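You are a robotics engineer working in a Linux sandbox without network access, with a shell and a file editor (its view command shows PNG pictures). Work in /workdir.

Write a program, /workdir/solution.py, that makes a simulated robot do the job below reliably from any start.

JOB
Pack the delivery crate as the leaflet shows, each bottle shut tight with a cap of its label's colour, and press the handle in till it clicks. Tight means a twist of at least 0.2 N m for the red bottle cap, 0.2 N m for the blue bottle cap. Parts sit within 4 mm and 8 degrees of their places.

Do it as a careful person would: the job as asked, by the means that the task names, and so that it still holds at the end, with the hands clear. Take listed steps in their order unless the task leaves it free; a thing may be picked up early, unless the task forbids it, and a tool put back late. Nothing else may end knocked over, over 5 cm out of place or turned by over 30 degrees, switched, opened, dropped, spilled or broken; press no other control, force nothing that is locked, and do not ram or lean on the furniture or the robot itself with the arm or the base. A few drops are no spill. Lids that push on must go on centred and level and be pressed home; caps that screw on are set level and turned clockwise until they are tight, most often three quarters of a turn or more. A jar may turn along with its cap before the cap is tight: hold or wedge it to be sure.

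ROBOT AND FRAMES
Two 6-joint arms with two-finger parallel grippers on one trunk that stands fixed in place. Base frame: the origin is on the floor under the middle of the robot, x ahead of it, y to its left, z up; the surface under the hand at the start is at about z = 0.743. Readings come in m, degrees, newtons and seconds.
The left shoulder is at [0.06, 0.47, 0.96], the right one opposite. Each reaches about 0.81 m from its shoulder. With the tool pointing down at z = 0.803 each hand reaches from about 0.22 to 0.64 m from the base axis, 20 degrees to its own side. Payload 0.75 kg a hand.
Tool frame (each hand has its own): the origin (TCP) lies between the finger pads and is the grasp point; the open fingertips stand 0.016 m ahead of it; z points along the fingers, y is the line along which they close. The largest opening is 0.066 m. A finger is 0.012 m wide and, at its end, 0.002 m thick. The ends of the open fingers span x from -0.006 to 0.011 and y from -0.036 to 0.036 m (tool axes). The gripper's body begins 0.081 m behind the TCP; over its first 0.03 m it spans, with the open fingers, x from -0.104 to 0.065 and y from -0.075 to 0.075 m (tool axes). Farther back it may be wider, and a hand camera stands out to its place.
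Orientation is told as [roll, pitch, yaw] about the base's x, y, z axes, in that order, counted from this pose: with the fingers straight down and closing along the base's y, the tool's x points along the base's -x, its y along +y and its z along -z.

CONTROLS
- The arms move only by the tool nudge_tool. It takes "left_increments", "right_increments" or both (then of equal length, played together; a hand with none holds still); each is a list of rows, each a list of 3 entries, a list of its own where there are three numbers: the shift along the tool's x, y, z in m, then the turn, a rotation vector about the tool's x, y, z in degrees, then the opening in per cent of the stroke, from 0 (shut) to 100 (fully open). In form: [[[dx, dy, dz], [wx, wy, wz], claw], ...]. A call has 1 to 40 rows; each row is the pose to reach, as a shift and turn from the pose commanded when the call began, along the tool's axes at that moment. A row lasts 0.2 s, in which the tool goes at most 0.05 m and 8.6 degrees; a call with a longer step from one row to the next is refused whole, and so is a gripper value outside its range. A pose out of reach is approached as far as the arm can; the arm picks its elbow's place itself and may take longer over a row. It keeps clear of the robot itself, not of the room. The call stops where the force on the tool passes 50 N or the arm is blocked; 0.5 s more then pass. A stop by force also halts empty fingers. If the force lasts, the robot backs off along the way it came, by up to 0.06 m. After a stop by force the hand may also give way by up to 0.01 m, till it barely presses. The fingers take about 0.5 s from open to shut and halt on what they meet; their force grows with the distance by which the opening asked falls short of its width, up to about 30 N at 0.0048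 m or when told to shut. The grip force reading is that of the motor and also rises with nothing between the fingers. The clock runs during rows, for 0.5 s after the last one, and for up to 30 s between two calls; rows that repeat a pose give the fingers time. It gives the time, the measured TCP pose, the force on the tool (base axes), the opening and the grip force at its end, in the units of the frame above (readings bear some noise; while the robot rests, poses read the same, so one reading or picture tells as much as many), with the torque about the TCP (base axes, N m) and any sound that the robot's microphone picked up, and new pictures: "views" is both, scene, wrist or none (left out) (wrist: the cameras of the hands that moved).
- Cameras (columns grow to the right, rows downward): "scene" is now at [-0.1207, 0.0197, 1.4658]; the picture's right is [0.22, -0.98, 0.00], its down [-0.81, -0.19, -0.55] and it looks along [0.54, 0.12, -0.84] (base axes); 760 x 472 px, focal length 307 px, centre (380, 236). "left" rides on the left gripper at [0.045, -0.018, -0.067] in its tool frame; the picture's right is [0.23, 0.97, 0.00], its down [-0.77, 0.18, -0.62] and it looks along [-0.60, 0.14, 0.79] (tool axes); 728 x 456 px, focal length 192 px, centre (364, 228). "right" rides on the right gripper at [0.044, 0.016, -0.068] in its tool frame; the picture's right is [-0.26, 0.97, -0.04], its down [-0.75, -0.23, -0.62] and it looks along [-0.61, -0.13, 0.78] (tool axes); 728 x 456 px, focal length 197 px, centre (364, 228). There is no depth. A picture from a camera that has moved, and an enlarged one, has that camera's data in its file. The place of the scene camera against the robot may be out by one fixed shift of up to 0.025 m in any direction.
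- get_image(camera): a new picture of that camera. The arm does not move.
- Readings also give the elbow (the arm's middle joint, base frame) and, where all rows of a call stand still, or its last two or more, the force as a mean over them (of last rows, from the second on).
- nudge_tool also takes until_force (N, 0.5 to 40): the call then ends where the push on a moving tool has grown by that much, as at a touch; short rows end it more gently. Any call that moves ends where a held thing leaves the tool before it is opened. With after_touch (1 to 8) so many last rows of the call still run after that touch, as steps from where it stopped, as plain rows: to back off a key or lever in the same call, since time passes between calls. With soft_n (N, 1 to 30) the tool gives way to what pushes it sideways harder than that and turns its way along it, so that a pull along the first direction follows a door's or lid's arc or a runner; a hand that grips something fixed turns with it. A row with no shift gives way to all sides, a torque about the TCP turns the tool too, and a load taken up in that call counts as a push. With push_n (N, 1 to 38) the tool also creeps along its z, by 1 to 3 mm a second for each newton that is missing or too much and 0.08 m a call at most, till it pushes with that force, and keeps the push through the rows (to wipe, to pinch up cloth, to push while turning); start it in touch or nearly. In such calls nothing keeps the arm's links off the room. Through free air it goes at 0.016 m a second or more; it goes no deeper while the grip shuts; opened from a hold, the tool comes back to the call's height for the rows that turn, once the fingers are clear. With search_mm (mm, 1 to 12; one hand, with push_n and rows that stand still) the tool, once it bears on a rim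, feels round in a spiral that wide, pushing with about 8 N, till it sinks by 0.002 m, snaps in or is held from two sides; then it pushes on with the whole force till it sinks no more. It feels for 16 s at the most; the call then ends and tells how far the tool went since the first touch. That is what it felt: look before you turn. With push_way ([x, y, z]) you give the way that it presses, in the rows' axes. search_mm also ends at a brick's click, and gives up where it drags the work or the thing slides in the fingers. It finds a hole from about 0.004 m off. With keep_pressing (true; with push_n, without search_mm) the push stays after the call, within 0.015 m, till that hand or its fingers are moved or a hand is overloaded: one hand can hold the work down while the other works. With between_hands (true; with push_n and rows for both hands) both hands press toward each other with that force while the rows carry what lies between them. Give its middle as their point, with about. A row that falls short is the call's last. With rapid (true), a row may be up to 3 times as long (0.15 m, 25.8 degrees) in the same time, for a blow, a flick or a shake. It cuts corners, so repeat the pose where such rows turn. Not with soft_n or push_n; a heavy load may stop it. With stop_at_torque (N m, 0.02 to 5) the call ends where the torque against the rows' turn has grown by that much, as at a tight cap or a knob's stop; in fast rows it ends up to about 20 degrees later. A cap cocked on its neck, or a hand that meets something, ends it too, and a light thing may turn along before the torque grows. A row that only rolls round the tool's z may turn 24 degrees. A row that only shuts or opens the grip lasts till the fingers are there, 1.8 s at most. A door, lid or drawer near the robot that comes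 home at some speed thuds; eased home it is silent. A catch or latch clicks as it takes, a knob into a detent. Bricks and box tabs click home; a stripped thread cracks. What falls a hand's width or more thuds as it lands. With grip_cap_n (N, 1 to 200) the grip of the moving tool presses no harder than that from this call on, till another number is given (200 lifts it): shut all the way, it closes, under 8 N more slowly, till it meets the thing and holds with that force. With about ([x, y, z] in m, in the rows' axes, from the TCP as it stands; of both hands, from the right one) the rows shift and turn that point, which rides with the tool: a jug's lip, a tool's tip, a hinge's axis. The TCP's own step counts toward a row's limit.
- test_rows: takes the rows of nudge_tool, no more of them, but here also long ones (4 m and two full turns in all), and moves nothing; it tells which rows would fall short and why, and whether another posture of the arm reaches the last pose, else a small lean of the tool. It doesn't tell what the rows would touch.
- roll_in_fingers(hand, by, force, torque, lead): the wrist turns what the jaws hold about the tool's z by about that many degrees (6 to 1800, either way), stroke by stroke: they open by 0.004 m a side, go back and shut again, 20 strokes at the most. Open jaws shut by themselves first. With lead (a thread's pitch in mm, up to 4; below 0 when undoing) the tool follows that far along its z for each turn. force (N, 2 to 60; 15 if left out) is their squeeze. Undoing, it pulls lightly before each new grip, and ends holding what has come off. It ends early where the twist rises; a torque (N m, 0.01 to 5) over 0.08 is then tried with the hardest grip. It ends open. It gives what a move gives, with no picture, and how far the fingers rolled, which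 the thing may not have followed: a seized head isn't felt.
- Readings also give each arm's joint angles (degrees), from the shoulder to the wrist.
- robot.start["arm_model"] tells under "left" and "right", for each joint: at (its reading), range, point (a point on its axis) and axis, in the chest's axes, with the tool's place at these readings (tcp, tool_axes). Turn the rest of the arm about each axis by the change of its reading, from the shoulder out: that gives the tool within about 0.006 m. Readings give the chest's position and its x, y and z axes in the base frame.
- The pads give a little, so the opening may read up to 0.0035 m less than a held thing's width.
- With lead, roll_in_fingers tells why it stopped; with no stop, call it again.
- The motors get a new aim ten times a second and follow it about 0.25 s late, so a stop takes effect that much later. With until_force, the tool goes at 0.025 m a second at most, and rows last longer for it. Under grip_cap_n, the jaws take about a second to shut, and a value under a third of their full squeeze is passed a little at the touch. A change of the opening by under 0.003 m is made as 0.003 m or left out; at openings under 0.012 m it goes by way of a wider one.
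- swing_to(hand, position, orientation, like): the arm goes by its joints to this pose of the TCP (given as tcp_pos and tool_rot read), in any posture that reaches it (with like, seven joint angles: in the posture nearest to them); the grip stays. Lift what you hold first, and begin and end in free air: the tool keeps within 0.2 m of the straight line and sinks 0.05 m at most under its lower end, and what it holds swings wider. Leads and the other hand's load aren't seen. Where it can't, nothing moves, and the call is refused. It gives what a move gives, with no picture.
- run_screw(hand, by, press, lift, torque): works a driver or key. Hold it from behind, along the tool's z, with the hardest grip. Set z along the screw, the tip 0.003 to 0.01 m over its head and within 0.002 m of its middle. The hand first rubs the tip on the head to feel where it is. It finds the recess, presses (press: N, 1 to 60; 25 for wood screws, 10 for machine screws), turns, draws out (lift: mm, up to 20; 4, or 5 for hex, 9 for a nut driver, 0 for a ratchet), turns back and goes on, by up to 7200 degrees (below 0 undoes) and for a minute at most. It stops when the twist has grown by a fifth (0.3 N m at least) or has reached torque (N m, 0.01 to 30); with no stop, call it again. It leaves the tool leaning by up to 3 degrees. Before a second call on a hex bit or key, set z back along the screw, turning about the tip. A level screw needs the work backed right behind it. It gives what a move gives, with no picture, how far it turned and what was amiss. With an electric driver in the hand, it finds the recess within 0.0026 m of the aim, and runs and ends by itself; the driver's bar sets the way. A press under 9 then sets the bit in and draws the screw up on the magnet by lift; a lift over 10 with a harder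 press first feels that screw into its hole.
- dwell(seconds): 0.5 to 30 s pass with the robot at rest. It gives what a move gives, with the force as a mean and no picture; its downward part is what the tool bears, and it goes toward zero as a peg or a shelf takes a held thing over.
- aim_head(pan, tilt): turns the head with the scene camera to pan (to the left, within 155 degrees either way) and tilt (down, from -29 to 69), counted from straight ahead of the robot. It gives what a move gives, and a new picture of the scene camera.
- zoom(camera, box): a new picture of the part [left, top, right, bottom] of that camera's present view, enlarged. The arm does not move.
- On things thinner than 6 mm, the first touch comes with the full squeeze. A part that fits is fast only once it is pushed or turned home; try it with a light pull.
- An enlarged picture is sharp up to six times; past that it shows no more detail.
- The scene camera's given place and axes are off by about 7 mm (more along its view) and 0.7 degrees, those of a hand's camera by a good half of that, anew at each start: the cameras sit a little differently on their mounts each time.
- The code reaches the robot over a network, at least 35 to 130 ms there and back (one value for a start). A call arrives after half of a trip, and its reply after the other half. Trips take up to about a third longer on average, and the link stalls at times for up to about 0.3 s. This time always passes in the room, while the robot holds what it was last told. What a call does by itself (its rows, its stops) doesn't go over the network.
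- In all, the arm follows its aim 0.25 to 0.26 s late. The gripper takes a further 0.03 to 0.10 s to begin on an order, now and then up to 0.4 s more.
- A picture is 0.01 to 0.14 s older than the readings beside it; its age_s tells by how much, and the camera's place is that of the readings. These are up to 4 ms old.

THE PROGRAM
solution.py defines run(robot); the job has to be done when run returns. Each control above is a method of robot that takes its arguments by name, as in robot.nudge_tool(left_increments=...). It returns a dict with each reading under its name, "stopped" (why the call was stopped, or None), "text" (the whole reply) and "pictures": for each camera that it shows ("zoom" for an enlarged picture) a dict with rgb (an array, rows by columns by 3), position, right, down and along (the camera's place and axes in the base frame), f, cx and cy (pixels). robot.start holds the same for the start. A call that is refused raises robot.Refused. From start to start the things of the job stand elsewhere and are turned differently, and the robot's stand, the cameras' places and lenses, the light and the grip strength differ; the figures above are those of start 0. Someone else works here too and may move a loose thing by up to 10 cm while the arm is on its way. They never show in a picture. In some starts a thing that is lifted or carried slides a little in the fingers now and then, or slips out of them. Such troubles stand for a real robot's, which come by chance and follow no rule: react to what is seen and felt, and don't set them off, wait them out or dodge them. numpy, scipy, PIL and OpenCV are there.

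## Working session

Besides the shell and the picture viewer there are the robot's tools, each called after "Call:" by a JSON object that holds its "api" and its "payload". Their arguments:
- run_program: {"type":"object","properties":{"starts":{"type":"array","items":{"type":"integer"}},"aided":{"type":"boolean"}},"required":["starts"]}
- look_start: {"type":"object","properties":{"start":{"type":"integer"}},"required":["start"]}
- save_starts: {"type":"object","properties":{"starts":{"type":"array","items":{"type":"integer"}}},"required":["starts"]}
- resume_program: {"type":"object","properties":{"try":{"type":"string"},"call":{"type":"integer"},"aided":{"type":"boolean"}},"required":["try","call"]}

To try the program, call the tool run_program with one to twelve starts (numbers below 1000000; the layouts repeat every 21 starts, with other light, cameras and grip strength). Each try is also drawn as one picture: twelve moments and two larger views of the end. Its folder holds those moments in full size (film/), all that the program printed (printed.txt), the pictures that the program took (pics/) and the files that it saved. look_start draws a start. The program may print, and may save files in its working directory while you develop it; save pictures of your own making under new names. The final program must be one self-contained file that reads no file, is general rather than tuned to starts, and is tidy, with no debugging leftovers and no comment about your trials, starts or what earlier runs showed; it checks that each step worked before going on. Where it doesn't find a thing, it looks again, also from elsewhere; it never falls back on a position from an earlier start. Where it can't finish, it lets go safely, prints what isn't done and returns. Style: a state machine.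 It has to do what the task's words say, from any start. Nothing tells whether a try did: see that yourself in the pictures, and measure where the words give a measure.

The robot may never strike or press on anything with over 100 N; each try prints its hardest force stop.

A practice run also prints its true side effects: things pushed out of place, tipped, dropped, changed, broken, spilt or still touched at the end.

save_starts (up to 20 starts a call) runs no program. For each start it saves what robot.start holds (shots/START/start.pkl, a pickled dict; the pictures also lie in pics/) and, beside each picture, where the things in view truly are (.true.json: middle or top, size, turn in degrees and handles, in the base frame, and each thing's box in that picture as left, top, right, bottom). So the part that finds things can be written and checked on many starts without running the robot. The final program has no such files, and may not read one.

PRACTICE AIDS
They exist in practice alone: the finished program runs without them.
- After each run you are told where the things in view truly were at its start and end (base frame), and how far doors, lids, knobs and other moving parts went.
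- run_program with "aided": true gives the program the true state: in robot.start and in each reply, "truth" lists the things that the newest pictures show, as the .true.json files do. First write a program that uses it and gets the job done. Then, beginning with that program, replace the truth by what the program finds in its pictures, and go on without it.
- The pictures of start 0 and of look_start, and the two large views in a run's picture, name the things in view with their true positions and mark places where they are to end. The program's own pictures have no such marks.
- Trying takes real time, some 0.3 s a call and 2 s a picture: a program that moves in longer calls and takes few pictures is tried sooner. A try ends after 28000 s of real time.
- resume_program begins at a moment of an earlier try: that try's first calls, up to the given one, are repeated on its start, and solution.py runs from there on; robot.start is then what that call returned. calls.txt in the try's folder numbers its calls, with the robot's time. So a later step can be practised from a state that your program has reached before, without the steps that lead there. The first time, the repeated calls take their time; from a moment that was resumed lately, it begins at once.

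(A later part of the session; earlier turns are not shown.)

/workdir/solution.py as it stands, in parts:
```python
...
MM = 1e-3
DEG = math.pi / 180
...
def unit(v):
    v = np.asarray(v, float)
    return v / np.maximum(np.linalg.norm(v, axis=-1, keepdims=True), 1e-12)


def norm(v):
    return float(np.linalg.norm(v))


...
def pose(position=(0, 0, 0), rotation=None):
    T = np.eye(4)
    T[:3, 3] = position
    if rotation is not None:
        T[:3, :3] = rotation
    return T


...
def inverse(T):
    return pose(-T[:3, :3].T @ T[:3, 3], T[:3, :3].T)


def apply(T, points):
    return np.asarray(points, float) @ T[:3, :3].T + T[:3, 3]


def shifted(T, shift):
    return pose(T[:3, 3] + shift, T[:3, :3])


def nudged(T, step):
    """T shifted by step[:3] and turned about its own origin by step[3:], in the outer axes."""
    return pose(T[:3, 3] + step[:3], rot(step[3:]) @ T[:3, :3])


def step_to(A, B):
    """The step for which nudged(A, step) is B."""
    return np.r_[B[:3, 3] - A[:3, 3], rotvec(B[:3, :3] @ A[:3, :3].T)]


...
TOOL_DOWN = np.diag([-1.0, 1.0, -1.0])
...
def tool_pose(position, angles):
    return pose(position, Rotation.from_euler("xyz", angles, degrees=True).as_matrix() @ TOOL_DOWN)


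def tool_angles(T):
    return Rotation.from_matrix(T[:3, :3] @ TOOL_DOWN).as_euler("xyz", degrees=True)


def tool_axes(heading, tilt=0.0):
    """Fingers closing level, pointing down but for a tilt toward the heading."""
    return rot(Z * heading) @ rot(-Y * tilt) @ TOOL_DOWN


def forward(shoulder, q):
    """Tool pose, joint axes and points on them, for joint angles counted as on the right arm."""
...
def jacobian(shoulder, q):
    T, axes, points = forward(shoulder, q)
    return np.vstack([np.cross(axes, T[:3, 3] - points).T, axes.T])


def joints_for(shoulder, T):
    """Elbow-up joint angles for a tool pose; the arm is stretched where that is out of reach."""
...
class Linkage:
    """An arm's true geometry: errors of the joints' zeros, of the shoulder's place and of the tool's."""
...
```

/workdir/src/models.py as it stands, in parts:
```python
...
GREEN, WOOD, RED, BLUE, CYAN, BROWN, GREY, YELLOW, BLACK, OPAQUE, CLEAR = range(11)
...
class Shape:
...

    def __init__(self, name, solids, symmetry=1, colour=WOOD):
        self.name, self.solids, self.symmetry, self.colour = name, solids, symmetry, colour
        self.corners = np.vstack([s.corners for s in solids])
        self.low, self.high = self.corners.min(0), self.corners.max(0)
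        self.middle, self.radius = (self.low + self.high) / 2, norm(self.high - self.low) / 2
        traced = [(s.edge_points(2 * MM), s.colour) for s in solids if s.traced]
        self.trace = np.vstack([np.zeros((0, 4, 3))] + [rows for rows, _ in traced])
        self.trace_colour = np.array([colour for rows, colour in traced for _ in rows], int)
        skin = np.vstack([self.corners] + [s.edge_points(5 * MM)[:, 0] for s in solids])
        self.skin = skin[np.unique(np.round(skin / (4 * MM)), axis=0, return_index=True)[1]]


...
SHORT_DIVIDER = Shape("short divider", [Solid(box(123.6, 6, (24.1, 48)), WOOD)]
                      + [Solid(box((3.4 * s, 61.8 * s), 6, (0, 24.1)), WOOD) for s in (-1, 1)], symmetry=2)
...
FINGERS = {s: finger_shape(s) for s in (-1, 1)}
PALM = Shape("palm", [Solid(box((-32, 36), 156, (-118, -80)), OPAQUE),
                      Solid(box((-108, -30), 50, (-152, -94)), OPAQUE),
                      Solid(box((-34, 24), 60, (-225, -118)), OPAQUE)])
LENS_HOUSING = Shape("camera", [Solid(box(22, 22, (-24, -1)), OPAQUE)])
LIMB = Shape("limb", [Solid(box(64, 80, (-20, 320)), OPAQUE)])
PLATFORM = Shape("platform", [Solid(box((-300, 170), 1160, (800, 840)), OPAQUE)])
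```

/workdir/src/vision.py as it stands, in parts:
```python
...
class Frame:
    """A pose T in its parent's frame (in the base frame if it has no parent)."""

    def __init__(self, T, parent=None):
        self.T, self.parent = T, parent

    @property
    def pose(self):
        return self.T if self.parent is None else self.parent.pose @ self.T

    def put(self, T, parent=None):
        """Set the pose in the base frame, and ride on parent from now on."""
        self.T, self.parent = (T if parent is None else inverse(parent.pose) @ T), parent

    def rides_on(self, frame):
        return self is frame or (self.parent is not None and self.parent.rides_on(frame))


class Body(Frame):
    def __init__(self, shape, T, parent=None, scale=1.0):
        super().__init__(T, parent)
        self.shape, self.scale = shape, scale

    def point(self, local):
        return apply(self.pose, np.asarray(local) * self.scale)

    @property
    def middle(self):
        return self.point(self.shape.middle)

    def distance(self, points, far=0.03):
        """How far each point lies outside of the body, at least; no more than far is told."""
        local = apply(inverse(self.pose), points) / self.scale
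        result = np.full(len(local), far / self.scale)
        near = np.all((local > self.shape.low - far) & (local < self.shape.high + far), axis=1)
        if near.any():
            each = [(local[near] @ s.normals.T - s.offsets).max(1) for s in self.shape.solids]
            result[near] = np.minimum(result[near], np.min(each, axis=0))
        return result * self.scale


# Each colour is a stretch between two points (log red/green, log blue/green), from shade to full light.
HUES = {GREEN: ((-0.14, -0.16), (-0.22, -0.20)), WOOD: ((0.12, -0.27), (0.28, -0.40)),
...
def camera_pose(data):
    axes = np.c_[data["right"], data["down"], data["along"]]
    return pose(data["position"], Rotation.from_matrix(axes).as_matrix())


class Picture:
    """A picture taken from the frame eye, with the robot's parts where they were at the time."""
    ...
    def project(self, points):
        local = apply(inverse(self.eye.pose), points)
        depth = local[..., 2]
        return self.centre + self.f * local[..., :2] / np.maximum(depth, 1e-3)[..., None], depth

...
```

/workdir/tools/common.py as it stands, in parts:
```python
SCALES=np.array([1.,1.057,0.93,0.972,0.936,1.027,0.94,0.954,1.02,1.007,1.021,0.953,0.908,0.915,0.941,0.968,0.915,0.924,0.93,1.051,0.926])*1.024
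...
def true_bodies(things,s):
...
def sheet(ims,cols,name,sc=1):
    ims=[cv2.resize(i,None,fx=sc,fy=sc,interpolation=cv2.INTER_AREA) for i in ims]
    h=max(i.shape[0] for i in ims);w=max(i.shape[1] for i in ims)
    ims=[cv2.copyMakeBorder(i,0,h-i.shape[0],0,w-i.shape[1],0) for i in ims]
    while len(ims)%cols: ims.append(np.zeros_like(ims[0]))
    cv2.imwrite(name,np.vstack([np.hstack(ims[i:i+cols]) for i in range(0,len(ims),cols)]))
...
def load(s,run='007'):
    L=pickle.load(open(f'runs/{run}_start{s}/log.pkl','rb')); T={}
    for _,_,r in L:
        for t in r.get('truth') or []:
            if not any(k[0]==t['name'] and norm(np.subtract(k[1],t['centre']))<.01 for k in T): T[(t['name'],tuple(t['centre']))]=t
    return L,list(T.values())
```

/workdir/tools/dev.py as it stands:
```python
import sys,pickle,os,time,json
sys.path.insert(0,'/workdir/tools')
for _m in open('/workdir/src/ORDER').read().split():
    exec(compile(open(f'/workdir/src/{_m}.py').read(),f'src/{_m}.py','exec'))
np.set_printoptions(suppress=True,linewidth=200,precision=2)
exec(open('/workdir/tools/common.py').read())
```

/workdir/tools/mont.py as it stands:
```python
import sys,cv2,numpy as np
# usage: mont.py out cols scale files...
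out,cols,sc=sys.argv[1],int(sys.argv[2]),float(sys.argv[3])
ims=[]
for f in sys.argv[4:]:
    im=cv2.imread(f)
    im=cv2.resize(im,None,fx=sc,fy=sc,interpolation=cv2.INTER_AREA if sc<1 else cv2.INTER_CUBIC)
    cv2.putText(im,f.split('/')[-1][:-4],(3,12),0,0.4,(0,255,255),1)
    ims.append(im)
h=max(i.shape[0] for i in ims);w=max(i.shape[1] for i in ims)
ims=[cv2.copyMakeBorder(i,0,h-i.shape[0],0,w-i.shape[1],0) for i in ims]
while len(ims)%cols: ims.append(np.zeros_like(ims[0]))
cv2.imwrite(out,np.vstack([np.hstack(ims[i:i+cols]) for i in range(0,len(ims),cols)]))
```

```bash
cd /workdir && cat > src/arms.py <<'E'


# ---------------------------------------------------------------- the robot

STROKE = 0.066
JOINT_GIVE = np.array([0, 0.16, 0.16, 0.3, 0.42, 0]) * DEG
JOINT_FRICTION = np.array([0.29, 0.2, 0.35, 0.09, 0.14, 0.16]) * DEG
LOAD_FRICTION = np.array([0, 0.075, 0, 0, 0, 0]) * DEG


class Setback(Exception):
    """A step did not go as planned."""


def line_between(A, B, stride, turn=5 * DEG):
    """Poses from A (left out) to B, no more than stride and turn apart."""
    step = step_to(A, B)
    count = math.ceil(max(norm(step[:3]) / stride, norm(step[3:]) / turn, 1))
    return [nudged(A, step * k / count) for k in range(1, count + 1)]


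class Arm:
    """One arm: where its hand truly is, and moves that make up for the joints' give and friction."""

    def __init__(self, rig, side, start):
        self.rig, self.side = rig, side
        self.shoulder = np.add(start["chest position"], start["arm_model"][side]["point"][1])
        self.linkage, self.trim = Linkage(self.shoulder), np.eye(4)
        self.load, self.hand, self.reading, self.commanded = None, None, None, None
        self.opening, self.bias = STROKE, np.zeros(6)
        self.read(start)
        self.mount = inverse(self.reading) @ camera_pose(start["pictures"][side])
        self.home = joints_for(self.shoulder, pose(self.shoulder + (0.21, 0, 0.12), TOOL_DOWN))

    def read(self, reply):
        reading = tool_pose(reply[self.side + "_tcp_pos"], reply[self.side + "_tool_rot"])
        self.width = reply[self.side + "_grip_width"]
        self.force = np.array(reply[self.side + "_ft_force"])
        if self.reading is None or np.abs(reading - self.reading).max() > 1.5e-4:
            self.reading, self.q = reading, joints_for(self.shoulder, reading)
            self.hand = Frame(self.tool(self.q))
            if self.load:
                self.load.parent = self.hand

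    def tool(self, q):
        return self.linkage.tool(q) @ self.trim

    def joints(self, T):
        return self.linkage.joints(T @ inverse(self.trim))

    def gripper(self, hand, width):
        return ([Body(FINGERS[s], pose(Y * s * width / 2), hand) for s in (-1, 1)]
                + [Body(PALM, np.eye(4), hand), Body(LENS_HOUSING, self.mount, hand)])

    def limbs(self, q):
        _, axes, points = forward(self.shoulder + self.linkage.errors[6:9], q + self.linkage.errors[:6])
        ways = unit(points[2:4] - points[1:3])
        return [Body(LIMB, pose(joint, np.c_[np.cross(axes[1], way), axes[1], way])) for joint, way in zip(points[1:3], ways)]

    def parts(self):
        return self.gripper(self.hand, self.width) + self.limbs(self.q)

    def aim(self, q, ways=0):
        """The pose to command so that joints which move those ways come to rest at q."""
        T, axes, points = forward(self.shoulder, q)
        masses = ((1, 0.80, 0.3 * points[1] + 0.7 * points[2]), (2, 0.74, 0.38 * points[2] + 0.62 * points[3]),
                  (5, 0.75, points[3] + 0.095 * T[:3, 2]), (5, self.load.shape.mass if self.load else 0, T[:3, 3]))
        torque = sum(9.81 * mass * (np.cross(Z, place - points) * axes).sum(1) * (np.arange(6) <= last)
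                     for last, mass, place in masses)
        friction = JOINT_FRICTION + LOAD_FRICTION * np.abs(torque)
        return forward(self.shoulder, q - JOINT_GIVE * torque + friction * ways + self.bias)[0]

    def relax(self):
        """Command the pose where the arm is, so that it presses on nothing and its command is known."""
        aim = self.aim(self.q)
        self.rig.call("swing_to", hand=self.side, position=aim[:3, 3].tolist(), orientation=tool_angles(aim).tolist())
        self.commanded = aim

    def send(self, aims, **options):
        """Command these poses, a row each. Gives the last reply."""
        if self.commanded is None:
            self.relax()
        aims = [T for A, B in zip([self.commanded] + aims, aims) for T in line_between(A, B, 0.048, 8.3 * DEG)]
        for part in np.array_split(np.array(aims), math.ceil(len(aims) / 28)):
            steps = [step_to(np.eye(4), inverse(self.commanded) @ T) for T in part]
            claw = float(np.clip(100 * self.opening / STROKE, 0, 100))
            rows = [[step[:3].round(6).tolist(), (step[3:] / DEG).round(4).tolist(), claw] for step in steps]
            reply = self.rig.call("nudge_tool", **{self.side + "_increments": rows}, **options)
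            self.commanded = None if reply["stopped"] else part[-1]
            if reply["stopped"]:
                break
        return reply

    def follow(self, path, **options):
        """Go through these joint angles, a row each."""
        aims, ways, turning = [], np.zeros(6), self.q
        for q in path:
            moved = (np.abs(q - turning) > 0.06 * DEG) | ((q - turning) * ways > 0)
            ways, turning = np.where(moved, np.sign(q - turning), ways), np.where(moved, q, turning)
            aims.append(self.aim(q, ways))
        return self.send(aims, **options)

    def glide(self, *poses, speed=0.1, **options):
        """Move the hand along straight lines through these poses."""
        line = [T for A, B in zip((self.hand.T,) + poses, poses) for T in line_between(A, B, 0.2 * speed)]
        return self.follow([self.joints(T) for T in line], **options)

    def sweep(self, start, end, stride=0.035):
        """Joint angles from start (left out) to end, about a stride of the hand apart."""
        steps = [jacobian(self.shoulder, start + (end - start) * t) @ (end - start) for t in (0, 0.5, 1)]
        count = math.ceil(max(max(norm(step[:3]), 0.33 * norm(step[3:])) for step in steps) / stride + 1e-6)
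        return [start + (end - start) * k / count for k in range(1, count + 1)]

    def set_jaws(self, opening, **options):
        self.opening = opening
        if self.commanded is None:
            self.relax()
        return self.send([self.commanded] * 2, **options)


class Rig:
    """The robot: its two arms and three cameras."""

    def __init__(self, robot):
        self.robot = robot
        self.left, self.right = self.arms = [Arm(self, side, robot.start) for side in ("left", "right")]
        self.platform = Body(PLATFORM, np.eye(4))
        self.lenses = dict(robot.start["pictures"])
        self.head = Frame(camera_pose(self.lenses["scene"]))
        self.gains = dict.fromkeys(self.lenses, np.ones(3))

    def call(self, control, **arguments):
        try:
            reply = getattr(self.robot, control)(**arguments)
        except self.robot.Refused as refusal:
            raise Setback(f"{control} was refused: {refusal}") from refusal
        if "left_tcp_pos" in reply:
            for arm in self.arms:
                arm.read(reply)
        return reply

    def other(self, arm):
        return self.right if arm is self.left else self.left

    def parts(self):
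        return self.left.parts() + self.right.parts() + [self.platform]

    def aim_head(self, pan, tilt):
        self.lenses["scene"] = self.call("aim_head", pan=pan, tilt=tilt)["pictures"]["scene"]
        self.head = Frame(camera_pose(self.lenses["scene"]))

    def eye(self, arm):
        return Frame(arm.mount, arm.hand) if arm else self.head

    def shoot(self, arm=None, box=None):
        """A new picture from an arm's camera, else the scene camera's; of a part of its view, if a box is given."""
        camera = arm.side if arm else "scene"
        if box is None:
            data = self.call("get_image", camera=camera)["pictures"][camera]
        else:
            data = self.call("zoom", camera=camera, box=[int(v) for v in box])["pictures"]["zoom"]
        return Picture(data, self.eye(arm), self.gains[camera], self.parts())

    def box_around(self, points, arm=None, most=6.0):
        """The part of a camera's view that holds these points."""
        lens = self.lenses[arm.side if arm else "scene"]
        size, local = np.array(lens["rgb"].shape[1::-1]), apply(inverse(self.eye(arm).pose), points)
        pixels = np.clip(size / 2 + lens["f"] * local[:, :2] / np.maximum(local[:, 2:], 1e-3), 0, size)
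        half = size / 2 * np.clip((np.ptp(pixels, axis=0) / size).max(), 1 / most, 1)
        middle = np.clip((pixels.min(0) + pixels.max(0)) / 2, half, size - half)
        return np.r_[middle - half, middle + half]
E
python3 - <<'E'
import re
s=open('/workdir/src/models.py').read()
s=s.replace('''    def __init__(self, name, solids, symmetry=1, colour=WOOD):
        self.name, self.solids, self.symmetry, self.colour = name, solids, symmetry, colour''','''    def __init__(self, name, solids, symmetry=1, colour=WOOD, mass=0.03):
        self.name, self.solids, self.symmetry, self.colour, self.mass = name, solids, symmetry, colour, mass''')
open('/workdir/src/models.py','w').write(s)
E
echo "geom models vision arms" > src/ORDER
cat > exp/rec.py <<'E'

# ---- dev harness: records calls, saves/restores state
import pickle, time, sys, types, io, os
np.set_printoptions(suppress=True,linewidth=200,precision=2)
def _slim(r):
    r=dict(r)
    if r.get('pictures'): r['pictures']={k:{**v,'rgb':cv2.imencode('.png',v['rgb'],[cv2.IMWRITE_PNG_COMPRESSION,1])[1]} for k,v in r['pictures'].items()}
    return r
class Rec:
    def __init__(s,robot):
        s.r=robot; s.start=robot.start; s.Refused=robot.Refused; s.n=0; s.f=open('log.pkl','wb'); s.truth=robot.start.get('truth'); s.last=robot.start; s.t0=time.time()
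        pickle.dump(('start',{},_slim(robot.start)),s.f)
    def __getattr__(s,n):
        def f(**k):
            try: r=getattr(s.r,n)(**k)
            except s.Refused as e:
                pickle.dump((n,k,{'refused':str(e)}),s.f); s.f.flush(); s.n+=1; raise
            s.n+=1
            if r.get('truth'): s.truth=r['truth']
            if 'time' in r: s.last=r
            pickle.dump((n,k,_slim(r)),s.f); s.f.flush(); return r
        return f
def _named():
    d={}
    for k,v in list(globals().items()):
        if isinstance(v,type) and v.__module__==Frame.__module__ or isinstance(v,Shape): d[k]=v
        elif isinstance(v,dict) and k.isupper(): d.update({f'{k}[{a}]':b for a,b in v.items() if isinstance(b,Shape)})
    return d
def save_state(obj,name):
    ids={id(v):k for k,v in _named().items()}
    class P(pickle.Pickler):
        def persistent_id(s,o): return 'ROBOT' if type(o).__name__ in('Rec','Replay') else ids.get(id(o))
    with open(name,'wb') as f: P(f).dump(obj)
def load_state(name,robot=None):
    d=_named(); d['ROBOT']=robot
    class U(pickle.Unpickler):
        def persistent_load(s,k): return d[k]
    return U(open(name,'rb')).load()
def extra(r): return [l for l in r['text'].split('\n') if not l.startswith(('left','right','chest','head','time'))]
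UN=np.r_[[MM]*3,[DEG]*3]
E
cat > exp/e6.py <<'E'
def run(robot):
    R=Rec(robot); rig=Rig(R); rng=np.random.default_rng(1)
    for a in rig.arms: a.follow(a.sweep(a.q,a.home)); print((a.q-a.home)/DEG,R.last['time'],R.last['stopped'])
    a=rig.left; res={}
    def note(k,T): res.setdefault(k,[]).append(np.r_[step_to(T,a.hand.T)/UN,(a.q-a.joints(T))/DEG])
    for i in range(8):
        T=pose([rng.uniform(.38,.45),rng.uniform(.08,.16),.95],tool_axes(rng.choice([0,90,-90])*DEG))
        a.follow(a.sweep(a.q,a.joints(shifted(T,Z*.04)))); note('transit',shifted(T,Z*.04))
        a.glide(T); note('down fast',T)
        for sp in (.05,.02):
            a.glide(shifted(T,Z*.01),T,speed=sp); note('bob %.2f'%sp,T)
        q=a.joints(T); d=np.array([1,-1,-1,1,1,1])*DEG
        for m in (.4,.8):
            a.follow([q+d*m,q+d*m,q]); note('swing %.1f'%m,T)
            a.follow([q+d*m,q+d*m,q+d*m/2,q]); note('swing2 %.1f'%m,T)
        for m in (.5,1,2):
            T=nudged(T,np.r_[rng.normal(size=2)*m*MM,0,0,0,rng.normal()*m*.4*DEG])
            a.glide(T); note('small %.1f'%m,T)
            a.glide(T); note('again %.1f'%m,T)
    for k,v in res.items(): print('%-11s'%k,'m',np.mean(v,0),'\n            sd',np.std(v,0))
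    print(R.last['time'],time.time()-R.t0)
E
cat > build.sh <<'E'
#!/bin/bash
# build.sh            -> final solution.py ; build.sh eN -> dev build with exp/rec.py and exp/eN.py
cd /workdir
cat $(for m in $(cat src/ORDER); do echo src/$m.py; done) > solution.py
if [ -n "$1" ]; then cat exp/rec.py tools/common.py >> solution.py; for e in "$@"; do cat exp/$e.py >> solution.py; done; fi
python3 -m py_compile solution.py && wc -l solution.py
E
chmod +x build.sh; ./build.sh e6
```

```text
1031 solution.py
```

Call:
{"api": "run_program", "payload": {"starts": [1]}}

```text
start 1: the program ran to its end; ended at 160 s after 120 calls; force stops 0; side effects: none; picture: runs/011_start1/film.png
truly, at the start (base frame, m): long divider middle [0.448, 0.368, 0.777], turned 105.0 degrees; short divider middle [0.406, 0.357, 0.777], turned 105.0 degrees; ice pack middle [0.597, -0.172, 0.795], turned 27.0 degrees; short divider middle [0.364, 0.346, 0.777], turned 105.0 degrees; ice pack middle [0.555, -0.292, 0.795], turned 161.0 degrees; black coffee bottle middle [0.671, 0.17, 0.818], turned 15.0 degrees; black coffee bottle middle [0.681, -0.125, 0.818], turned -81.0 degrees; milk coffee bottle middle [0.653, 0.02, 0.818], turned 153.0 degrees; milk coffee bottle middle [0.612, 0.342, 0.818], turned 130.0 degrees; red bottle cap middle [0.336, 0.035, 0.753], turned 28.0 degrees; red bottle cap middle [0.388, 0.237, 0.753], turned 63.0 degrees; blue bottle cap middle [0.289, -0.184, 0.753], turned -21.0 degrees; blue bottle cap middle [0.538, 0.219, 0.753], turned 165.0 degrees; carrying handle middle [0.425, -0.2, 0.754], turned -89.0 degrees; delivery crate middle [0.482, 0.066, 0.779], turned -78.0 degrees; slotted stand middle [0.406, 0.357, 0.754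], turned -75.0 degrees
truly, at the end (base frame, m): long divider middle [0.448, 0.368, 0.777], turned 105.0 degrees; short divider middle [0.406, 0.357, 0.777], turned 105.0 degrees; ice pack middle [0.597, -0.172, 0.795], turned 27.0 degrees; short divider middle [0.364, 0.346, 0.777], turned 105.0 degrees; ice pack middle [0.555, -0.292, 0.795], turned 161.0 degrees; black coffee bottle middle [0.671, 0.17, 0.818], turned 15.0 degrees; black coffee bottle middle [0.681, -0.125, 0.818], turned -81.0 degrees; milk coffee bottle middle [0.653, 0.02, 0.818], turned 153.0 degrees; milk coffee bottle middle [0.612, 0.342, 0.818], turned 130.0 degrees; red bottle cap middle [0.336, 0.035, 0.753], turned 28.0 degrees; red bottle cap middle [0.388, 0.237, 0.753], turned 63.0 degrees; blue bottle cap middle [0.289, -0.184, 0.753], turned -21.0 degrees; blue bottle cap middle [0.538, 0.219, 0.753], turned 165.0 degrees; carrying handle middle [0.425, -0.2, 0.754], turned -89.0 degrees; delivery crate middle [0.482, 0.066, 0.779], turned -78.0 degrees; slotted stand middle [0.406, 0.357, 0.754], turned -75.0 degrees
[ 0.07  0.24 -0.32 -0.1   0.08 -0.04] 2.8 None
[ 0.11  0.26 -0.34  0.    0.08  0.21] 7.9 None
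transit     m [-1.    0.39 -0.74  0.2   0.13  0.01 -0.07 -0.04  0.2   0.06  0.07 -0.08] 
            sd [0.93 0.87 1.11 0.13 0.12 0.34 0.1  0.12 0.34 0.12 0.25 0.27]
down fast   m [ 0.59 -0.17  1.5  -0.05 -0.15  0.01  0.   -0.02 -0.26  0.07  0.14 -0.02] 
            sd [0.43 0.22 0.78 0.1  0.09 0.13 0.06 0.11 0.27 0.1  0.21 0.12]
bob 0.05    m [ 0.67 -0.14  0.44 -0.11 -0.24 -0.01  0.01 -0.08  0.05  0.09 -0.22  0.01] 
            sd [0.43 0.45 0.73 0.19 0.17 0.06 0.03 0.14 0.22 0.12 0.28 0.05]
bob 0.02    m [ 0.67 -0.3   0.89 -0.09 -0.15  0.01  0.01  0.   -0.18  0.05  0.   -0.01] 
            sd [0.35 0.42 0.41 0.12 0.11 0.09 0.02 0.1  0.17 0.13 0.13 0.11]
swing 0.4   m [ 0.26 -0.5   0.94 -0.1  -0.22 -0.05 -0.05 -0.08 -0.06  0.08 -0.09 -0.01] 
            sd [0.31 0.39 0.52 0.16 0.13 0.07 0.05 0.18 0.26 0.05 0.26 0.07]
swing2 0.4  m [-0.06 -0.71 -0.31 -0.   -0.16 -0.11 -0.11  0.03  0.01  0.11 -0.15 -0.01] 
            sd [0.28 0.47 0.6  0.15 0.07 0.08 0.07 0.09 0.14 0.09 0.12 0.13]
swing 0.8   m [ 0.05 -0.9   1.29 -0.08 -0.27 -0.2  -0.13 -0.08 -0.1   0.14 -0.07  0.06] 
            sd [0.57 0.39 0.83 0.14 0.14 0.07 0.06 0.15 0.23 0.16 0.22 0.09]
swing2 0.8  m [-0.16 -0.92  0.19 -0.1  -0.22 -0.17 -0.13 -0.07  0.09  0.09 -0.25  0.03] 
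            sd [0.22 0.61 0.82 0.2  0.12 0.08 0.09 0.21 0.25 0.13 0.22 0.17]
small 0.5   m [-0.6   0.01 -0.45  0.14  0.1  -0.02 -0.06  0.04  0.02  0.04  0.11 -0.04] 
            sd [0.48 0.87 1.22 0.19 0.23 0.1  0.06 0.13 0.25 0.09 0.19 0.1 ]
again 0.5   m [-0.08 -0.13  0.41 -0.02 -0.09  0.   -0.03 -0.07  0.03  0.04 -0.04 -0.04] 
            sd [0.45 0.53 0.7  0.19 0.15 0.11 0.04 0.12 0.17 0.06 0.2  0.1 ]
small 1.0   m [-0.26  0.05  0.45  0.03 -0.03 -0.05 -0.03 -0.08  0.05  0.04  0.03  0.01] 
            sd [0.99 0.73 0.89 0.22 0.24 0.13 0.07 0.13 0.24 0.07 0.29 0.14]
again 1.0   m [-0.23  0.12 -0.09  0.1   0.05  0.01 -0.03  0.02 -0.01  0.04  0.1  -0.04] 
            sd [0.51 0.38 1.02 0.14 0.16 0.09 0.06 0.13 0.19 0.05 0.22 0.1 ]
small 2.0   m [ 0.38 -0.39  0.25 -0.14 -0.16  0.   -0.01 -0.05  0.03  0.01 -0.2  -0.01] 
            sd [0.6  0.52 0.77 0.15 0.17 0.23 0.07 0.09 0.17 0.14 0.16 0.29]
again 2.0   m [-0.23  0.3   0.06  0.07  0.04  0.03 -0.   -0.02  0.02  0.03  0.08 -0.04] 
            sd [0.54 0.59 0.67 0.15 0.19 0.16 0.06 0.1  0.17 0.16 0.19 0.21]
159.6 70.89316868782043
```

```bash
cd /workdir
python3 - <<'E'
s=open('/workdir/src/models.py').read()
s=s.replace('''        traced = [(s.edge_points''','''        self.normals, self.offsets = np.vstack([s.normals for s in solids]), np.hstack([s.offsets for s in solids])
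        self.first_faces = np.cumsum([0] + [len(s.offsets) for s in solids[:-1]])
        traced = [(s.edge_points''')
open('/workdir/src/models.py','w').write(s)
s=open('/workdir/src/vision.py').read()
old=s[s.index('    def distance(self, points'):s.index('# Each colour is a stretch')]
new='''    @property
    def radius(self):
        return self.shape.radius * self.scale

    @property
    def skin(self):
        return self.point(self.shape.skin)

    def distance(self, points, far=0.03):
        """How far the nearest of the points lies outside of the body, at least; no more than far is told."""
        shape, local = self.shape, apply(inverse(self.pose), points) / self.scale
        near = local[np.all((local > shape.low - far) & (local < shape.high + far), axis=1)]
        if not len(near):
            return far
        return min(far, self.scale * np.maximum.reduceat(near @ shape.normals.T - shape.offsets, shape.first_faces, axis=1).min())

    def gap(self, other, far=0.03):
        if norm(self.middle - other.middle) > self.radius + other.radius + far:
            return far
        return min(self.distance(other.skin, far), other.distance(self.skin, far))


'''
s=s.replace(old,new)
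open('/workdir/src/vision.py','w').write(s)
s=open('/workdir/src/arms.py').read()
s=s.replace('''        self.read(start)
        self.mount = inverse(self.reading) @ camera_pose(start["pictures"][side])
''','''        self.mount = inverse(self.pose_in(start)) @ camera_pose(start["pictures"][side])
''').replace('''TOOL_DOWN))

    def read(self, reply):
        reading = tool_pose(reply[self.side + "_tcp_pos"], reply[self.side + "_tool_rot"])
''','''TOOL_DOWN))
        self.read(start)

    def pose_in(self, reply):
        return tool_pose(reply[self.side + "_tcp_pos"], reply[self.side + "_tool_rot"])

    def read(self, reply):
        reading = self.pose_in(reply)
''').replace('''            self.hand = Frame(self.tool(self.q))
''','''            self.hand = Frame(self.tool(self.q))
            self.eye = Frame(self.mount, self.hand)
''').replace('return Frame(arm.mount, arm.hand) if arm','return arm.eye if arm')
open('/workdir/src/arms.py','w').write(s)
E
cat > tools/t15.py <<'E'
from dev import *
V=pickle.load(open('tmp/views.pkl','rb')); ims=[]
for s in (5,7,9,12,15,17):
    L,T=load(s); B=true_bodies(T,SCALES[s]); d=[b for b in B if b.shape is SHORT_DIVIDER][0]
    def crop(p,r):
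        c,dep=p.project(d.middle); h=r*p.f/dep; M=np.array([[2*h/330,0,c[0]-h],[0,2*h/330,c[1]-h]])
        return cv2.warpAffine(np.clip(p.rgb*150/p.level,0,255).astype(np.uint8)[...,::-1],M,(330,330),flags=cv2.INTER_CUBIC|cv2.WARP_INVERSE_MAP)
    vs=sorted([v for v in V if v['s']==s and v['h']=='left'],key=lambda v:norm((v['T']@v['mount'])[:2,3]-v['T'][:2,0]*.1-d.middle[:2]))
    v=vs[0]; ims.append(crop(Picture(L[v['i']][2]['pictures']['left'],Frame(v['T']@v['mount']),v['gains'],[]),.12))
    P=[Picture(L[i][2]['pictures']['zoom'],Frame(v['scene']),1,[]) for i in range(4,8)]
    ims.append(crop(min(P,key=lambda p:norm((p.project(d.middle)[0]-p.size/2)/p.size)),.12))
sheet(ims,4,'tmp/d1.png')
E
export OMP_NUM_THREADS=1 OPENBLAS_NUM_THREADS=1; python3 tools/t15.py
```

```text
(no output)
```

View /workdir/tmp/d1.png

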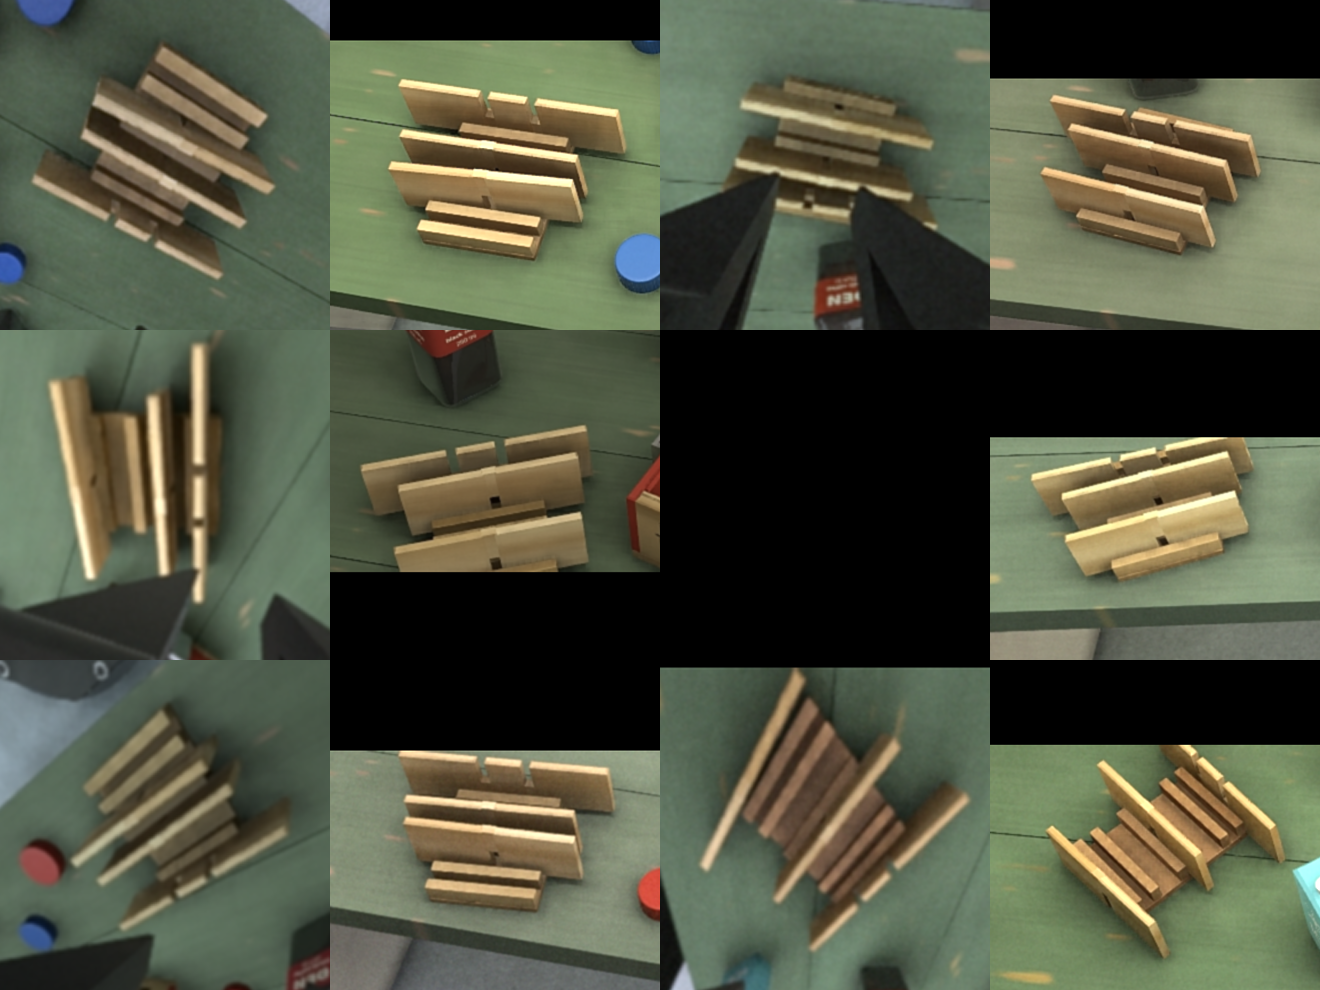

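```bash
cd /workdir && cat > src/workplace.py <<'E'


# ---------------------------------------------------------------- the workplace

WORK_SPACE = np.array(list(itertools.product((0.19, 0.75), (-0.40, 0.55), (0.73, 0.88))))
# Where the left hand looks around (the right one mirrors it): x, y, z, heading and tilt.
LOOKOUTS = ((0.30, 0.42, 1.02, -35, 0), (0.44, 0.38, 1.00, -105, 0), (0.45, 0.14, 1.00, -140, 0),
            (0.40, 0.04, 1.02, -40, 35), (0.29, 0.06, 1.00, 55, 0), (0.24, 0.24, 1.00, -10, 12))


class Workplace:
    """What stands where on the table, as the cameras tell it."""

    def __init__(self, rig):
        self.rig, self.table, self.things = rig, Frame(pose(Z * 0.74)), []

    def overview(self):
        """The scene camera's picture of the whole work space, and its four quarters enlarged."""
        box = self.rig.box_around(WORK_SPACE)
        size = (box[2:] - box[:2]) * 0.54
        corners = itertools.product(*zip(box[:2], box[2:] - size))
        return self.rig.shoot(box=box), [self.rig.shoot(box=np.r_[corner, corner + size]) for corner in corners]

    def tour(self, arm):
        """Take the hand from lookout to lookout, with a picture from each."""
        side = np.sign(arm.shoulder[1])
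        for x, y, z, heading, tilt in LOOKOUTS:
            T = pose((x, y * side, z), tool_axes(heading * side * DEG, tilt * DEG))
            arm.follow(arm.sweep(arm.q, joints_for(arm.shoulder, T)))
            yield self.rig.shoot(arm)
        arm.follow(arm.sweep(arm.q, arm.home))
E
echo "geom models vision arms workplace" > src/ORDER
cat > exp/e7.py <<'E'
def run(robot):
    R=Rec(robot); rig=Rig(R); w=Workplace(rig)
    for a in rig.arms: a.follow(a.sweep(a.q,a.home))
    rig.aim_head(5,50); w.overview()
    for a in rig.arms:
        for o in (.015,.04,.066):
            a.set_jaws(o); rig.shoot(a); print(a.width,end=' ')
        for p in w.tour(a): print(R.last['stopped'],end=' ')
    print(R.last['time'],time.time()-R.t0)
E
./build.sh e7
```

```text
1067 solution.py
```

Call:
{"api": "run_program", "payload": {"starts": [5], "aided": true}}

```text
start 5: the program ran to its end; ended at 60 s after 48 calls; force stops 0; side effects: none; picture: runs/012_start5/film.png
truly, at the start (base frame, m): long divider middle [0.379, 0.267, 0.764], turned 85.0 degrees; short divider middle [0.337, 0.271, 0.764], turned 85.0 degrees; ice pack middle [0.59, 0.318, 0.782], turned -164.0 degrees; short divider middle [0.314, 0.27, 0.764], turned 88.0 degrees; ice pack middle [0.564, -0.221, 0.782], turned -56.0 degrees; black coffee bottle middle [0.585, 0.203, 0.804], turned 44.0 degrees; black coffee bottle middle [0.534, -0.327, 0.804], turned -178.0 degrees; milk coffee bottle middle [0.566, -0.117, 0.804], turned -174.0 degrees; milk coffee bottle middle [0.573, 0.016, 0.804], turned -156.0 degrees; red bottle cap middle [0.314, 0.109, 0.741], turned -34.0 degrees; red bottle cap middle [0.313, -0.03, 0.741], turned 25.0 degrees; blue bottle cap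 middle [0.488, 0.183, 0.741], turned 7.0 degrees; blue bottle cap middle [0.28, 0.155, 0.741], turned -165.0 degrees; carrying handle middle [0.326, -0.205, 0.742], turned -95.0 degrees; delivery crate middle [0.439, 0.031, 0.767], turned -95.0 degrees; slotted stand middle [0.337, 0.271, 0.742], turned -95.0 degrees
truly, at the end (base frame, m): long divider middle [0.379, 0.267, 0.764], turned 85.0 degrees; short divider middle [0.337, 0.271, 0.764], turned 85.0 degrees; ice pack middle [0.59, 0.318, 0.782], turned -164.0 degrees; short divider middle [0.314, 0.27, 0.764], turned 88.0 degrees; ice pack middle [0.564, -0.221, 0.782], turned -56.0 degrees; black coffee bottle middle [0.585, 0.203, 0.804], turned 44.0 degrees; black coffee bottle middle [0.534, -0.327, 0.804], turned -178.0 degrees; milk coffee bottle middle [0.566, -0.117, 0.804], turned -174.0 degrees; milk coffee bottle middle [0.573, 0.016, 0.804], turned -156.0 degrees; red bottle cap middle [0.314, 0.109, 0.741], turned -34.0 degrees; red bottle cap middle [0.313, -0.03, 0.741], turned 25.0 degrees; blue bottle cap middle [0.488, 0.183, 0.741], turned 7.0 degrees; blue bottle cap middle [0.28, 0.155, 0.741], turned -165.0 degrees; carrying handle middle [0.326, -0.205, 0.742], turned -95.0 degrees; gold filter lid middle [0.262, -0.504, 0.746], turned -95.0 degrees; blue drip filter middle [0.232, -0.365, 0.762], turned -120.0 degrees
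0.0146 0.0396 0.0657 None None None None None None 0.015 0.0399 0.0659 None None None None None None 60.1 33.90315890312195
```

```bash
cd /workdir && ls runs/012_start5/pics | tr '\n' ' '; python3 tools/mont.py tmp/d2.png 5 0.5 $(ls runs/012_start5/pics/*.png); df -h /workdir | tail -1; du -sh runs/012_start5
```

```text
000_left.json 000_left.png 000_right.json 000_right.png 000_scene.json 000_scene.png 006_scene.json 006_scene.png 007_zoom.json 007_zoom.png 008_zoom.json 008_zoom.png 009_zoom.json 009_zoom.png 010_zoom.json 010_zoom.png 011_zoom.json 011_zoom.png 013_left.json 013_left.png 015_left.json 015_left.png 017_left.json 017_left.png 020_left.json 020_left.png 022_left.json 022_left.png 025_left.json 025_left.png 027_left.json 027_left.png 030_left.json 030_left.png 032_left.json 032_left.png 036_right.json 036_right.png 038_right.json 038_right.png 040_right.json 040_right.png 043_right.json 043_right.png 045_right.json 045_right.png 048_right.json 048_right.png 050_right.json 050_right.png 053_right.json 053_right.png 055_right.json 055_right.png /dev/vda        252G  2.8G   79G   4% /
30M	runs/012_start5
```

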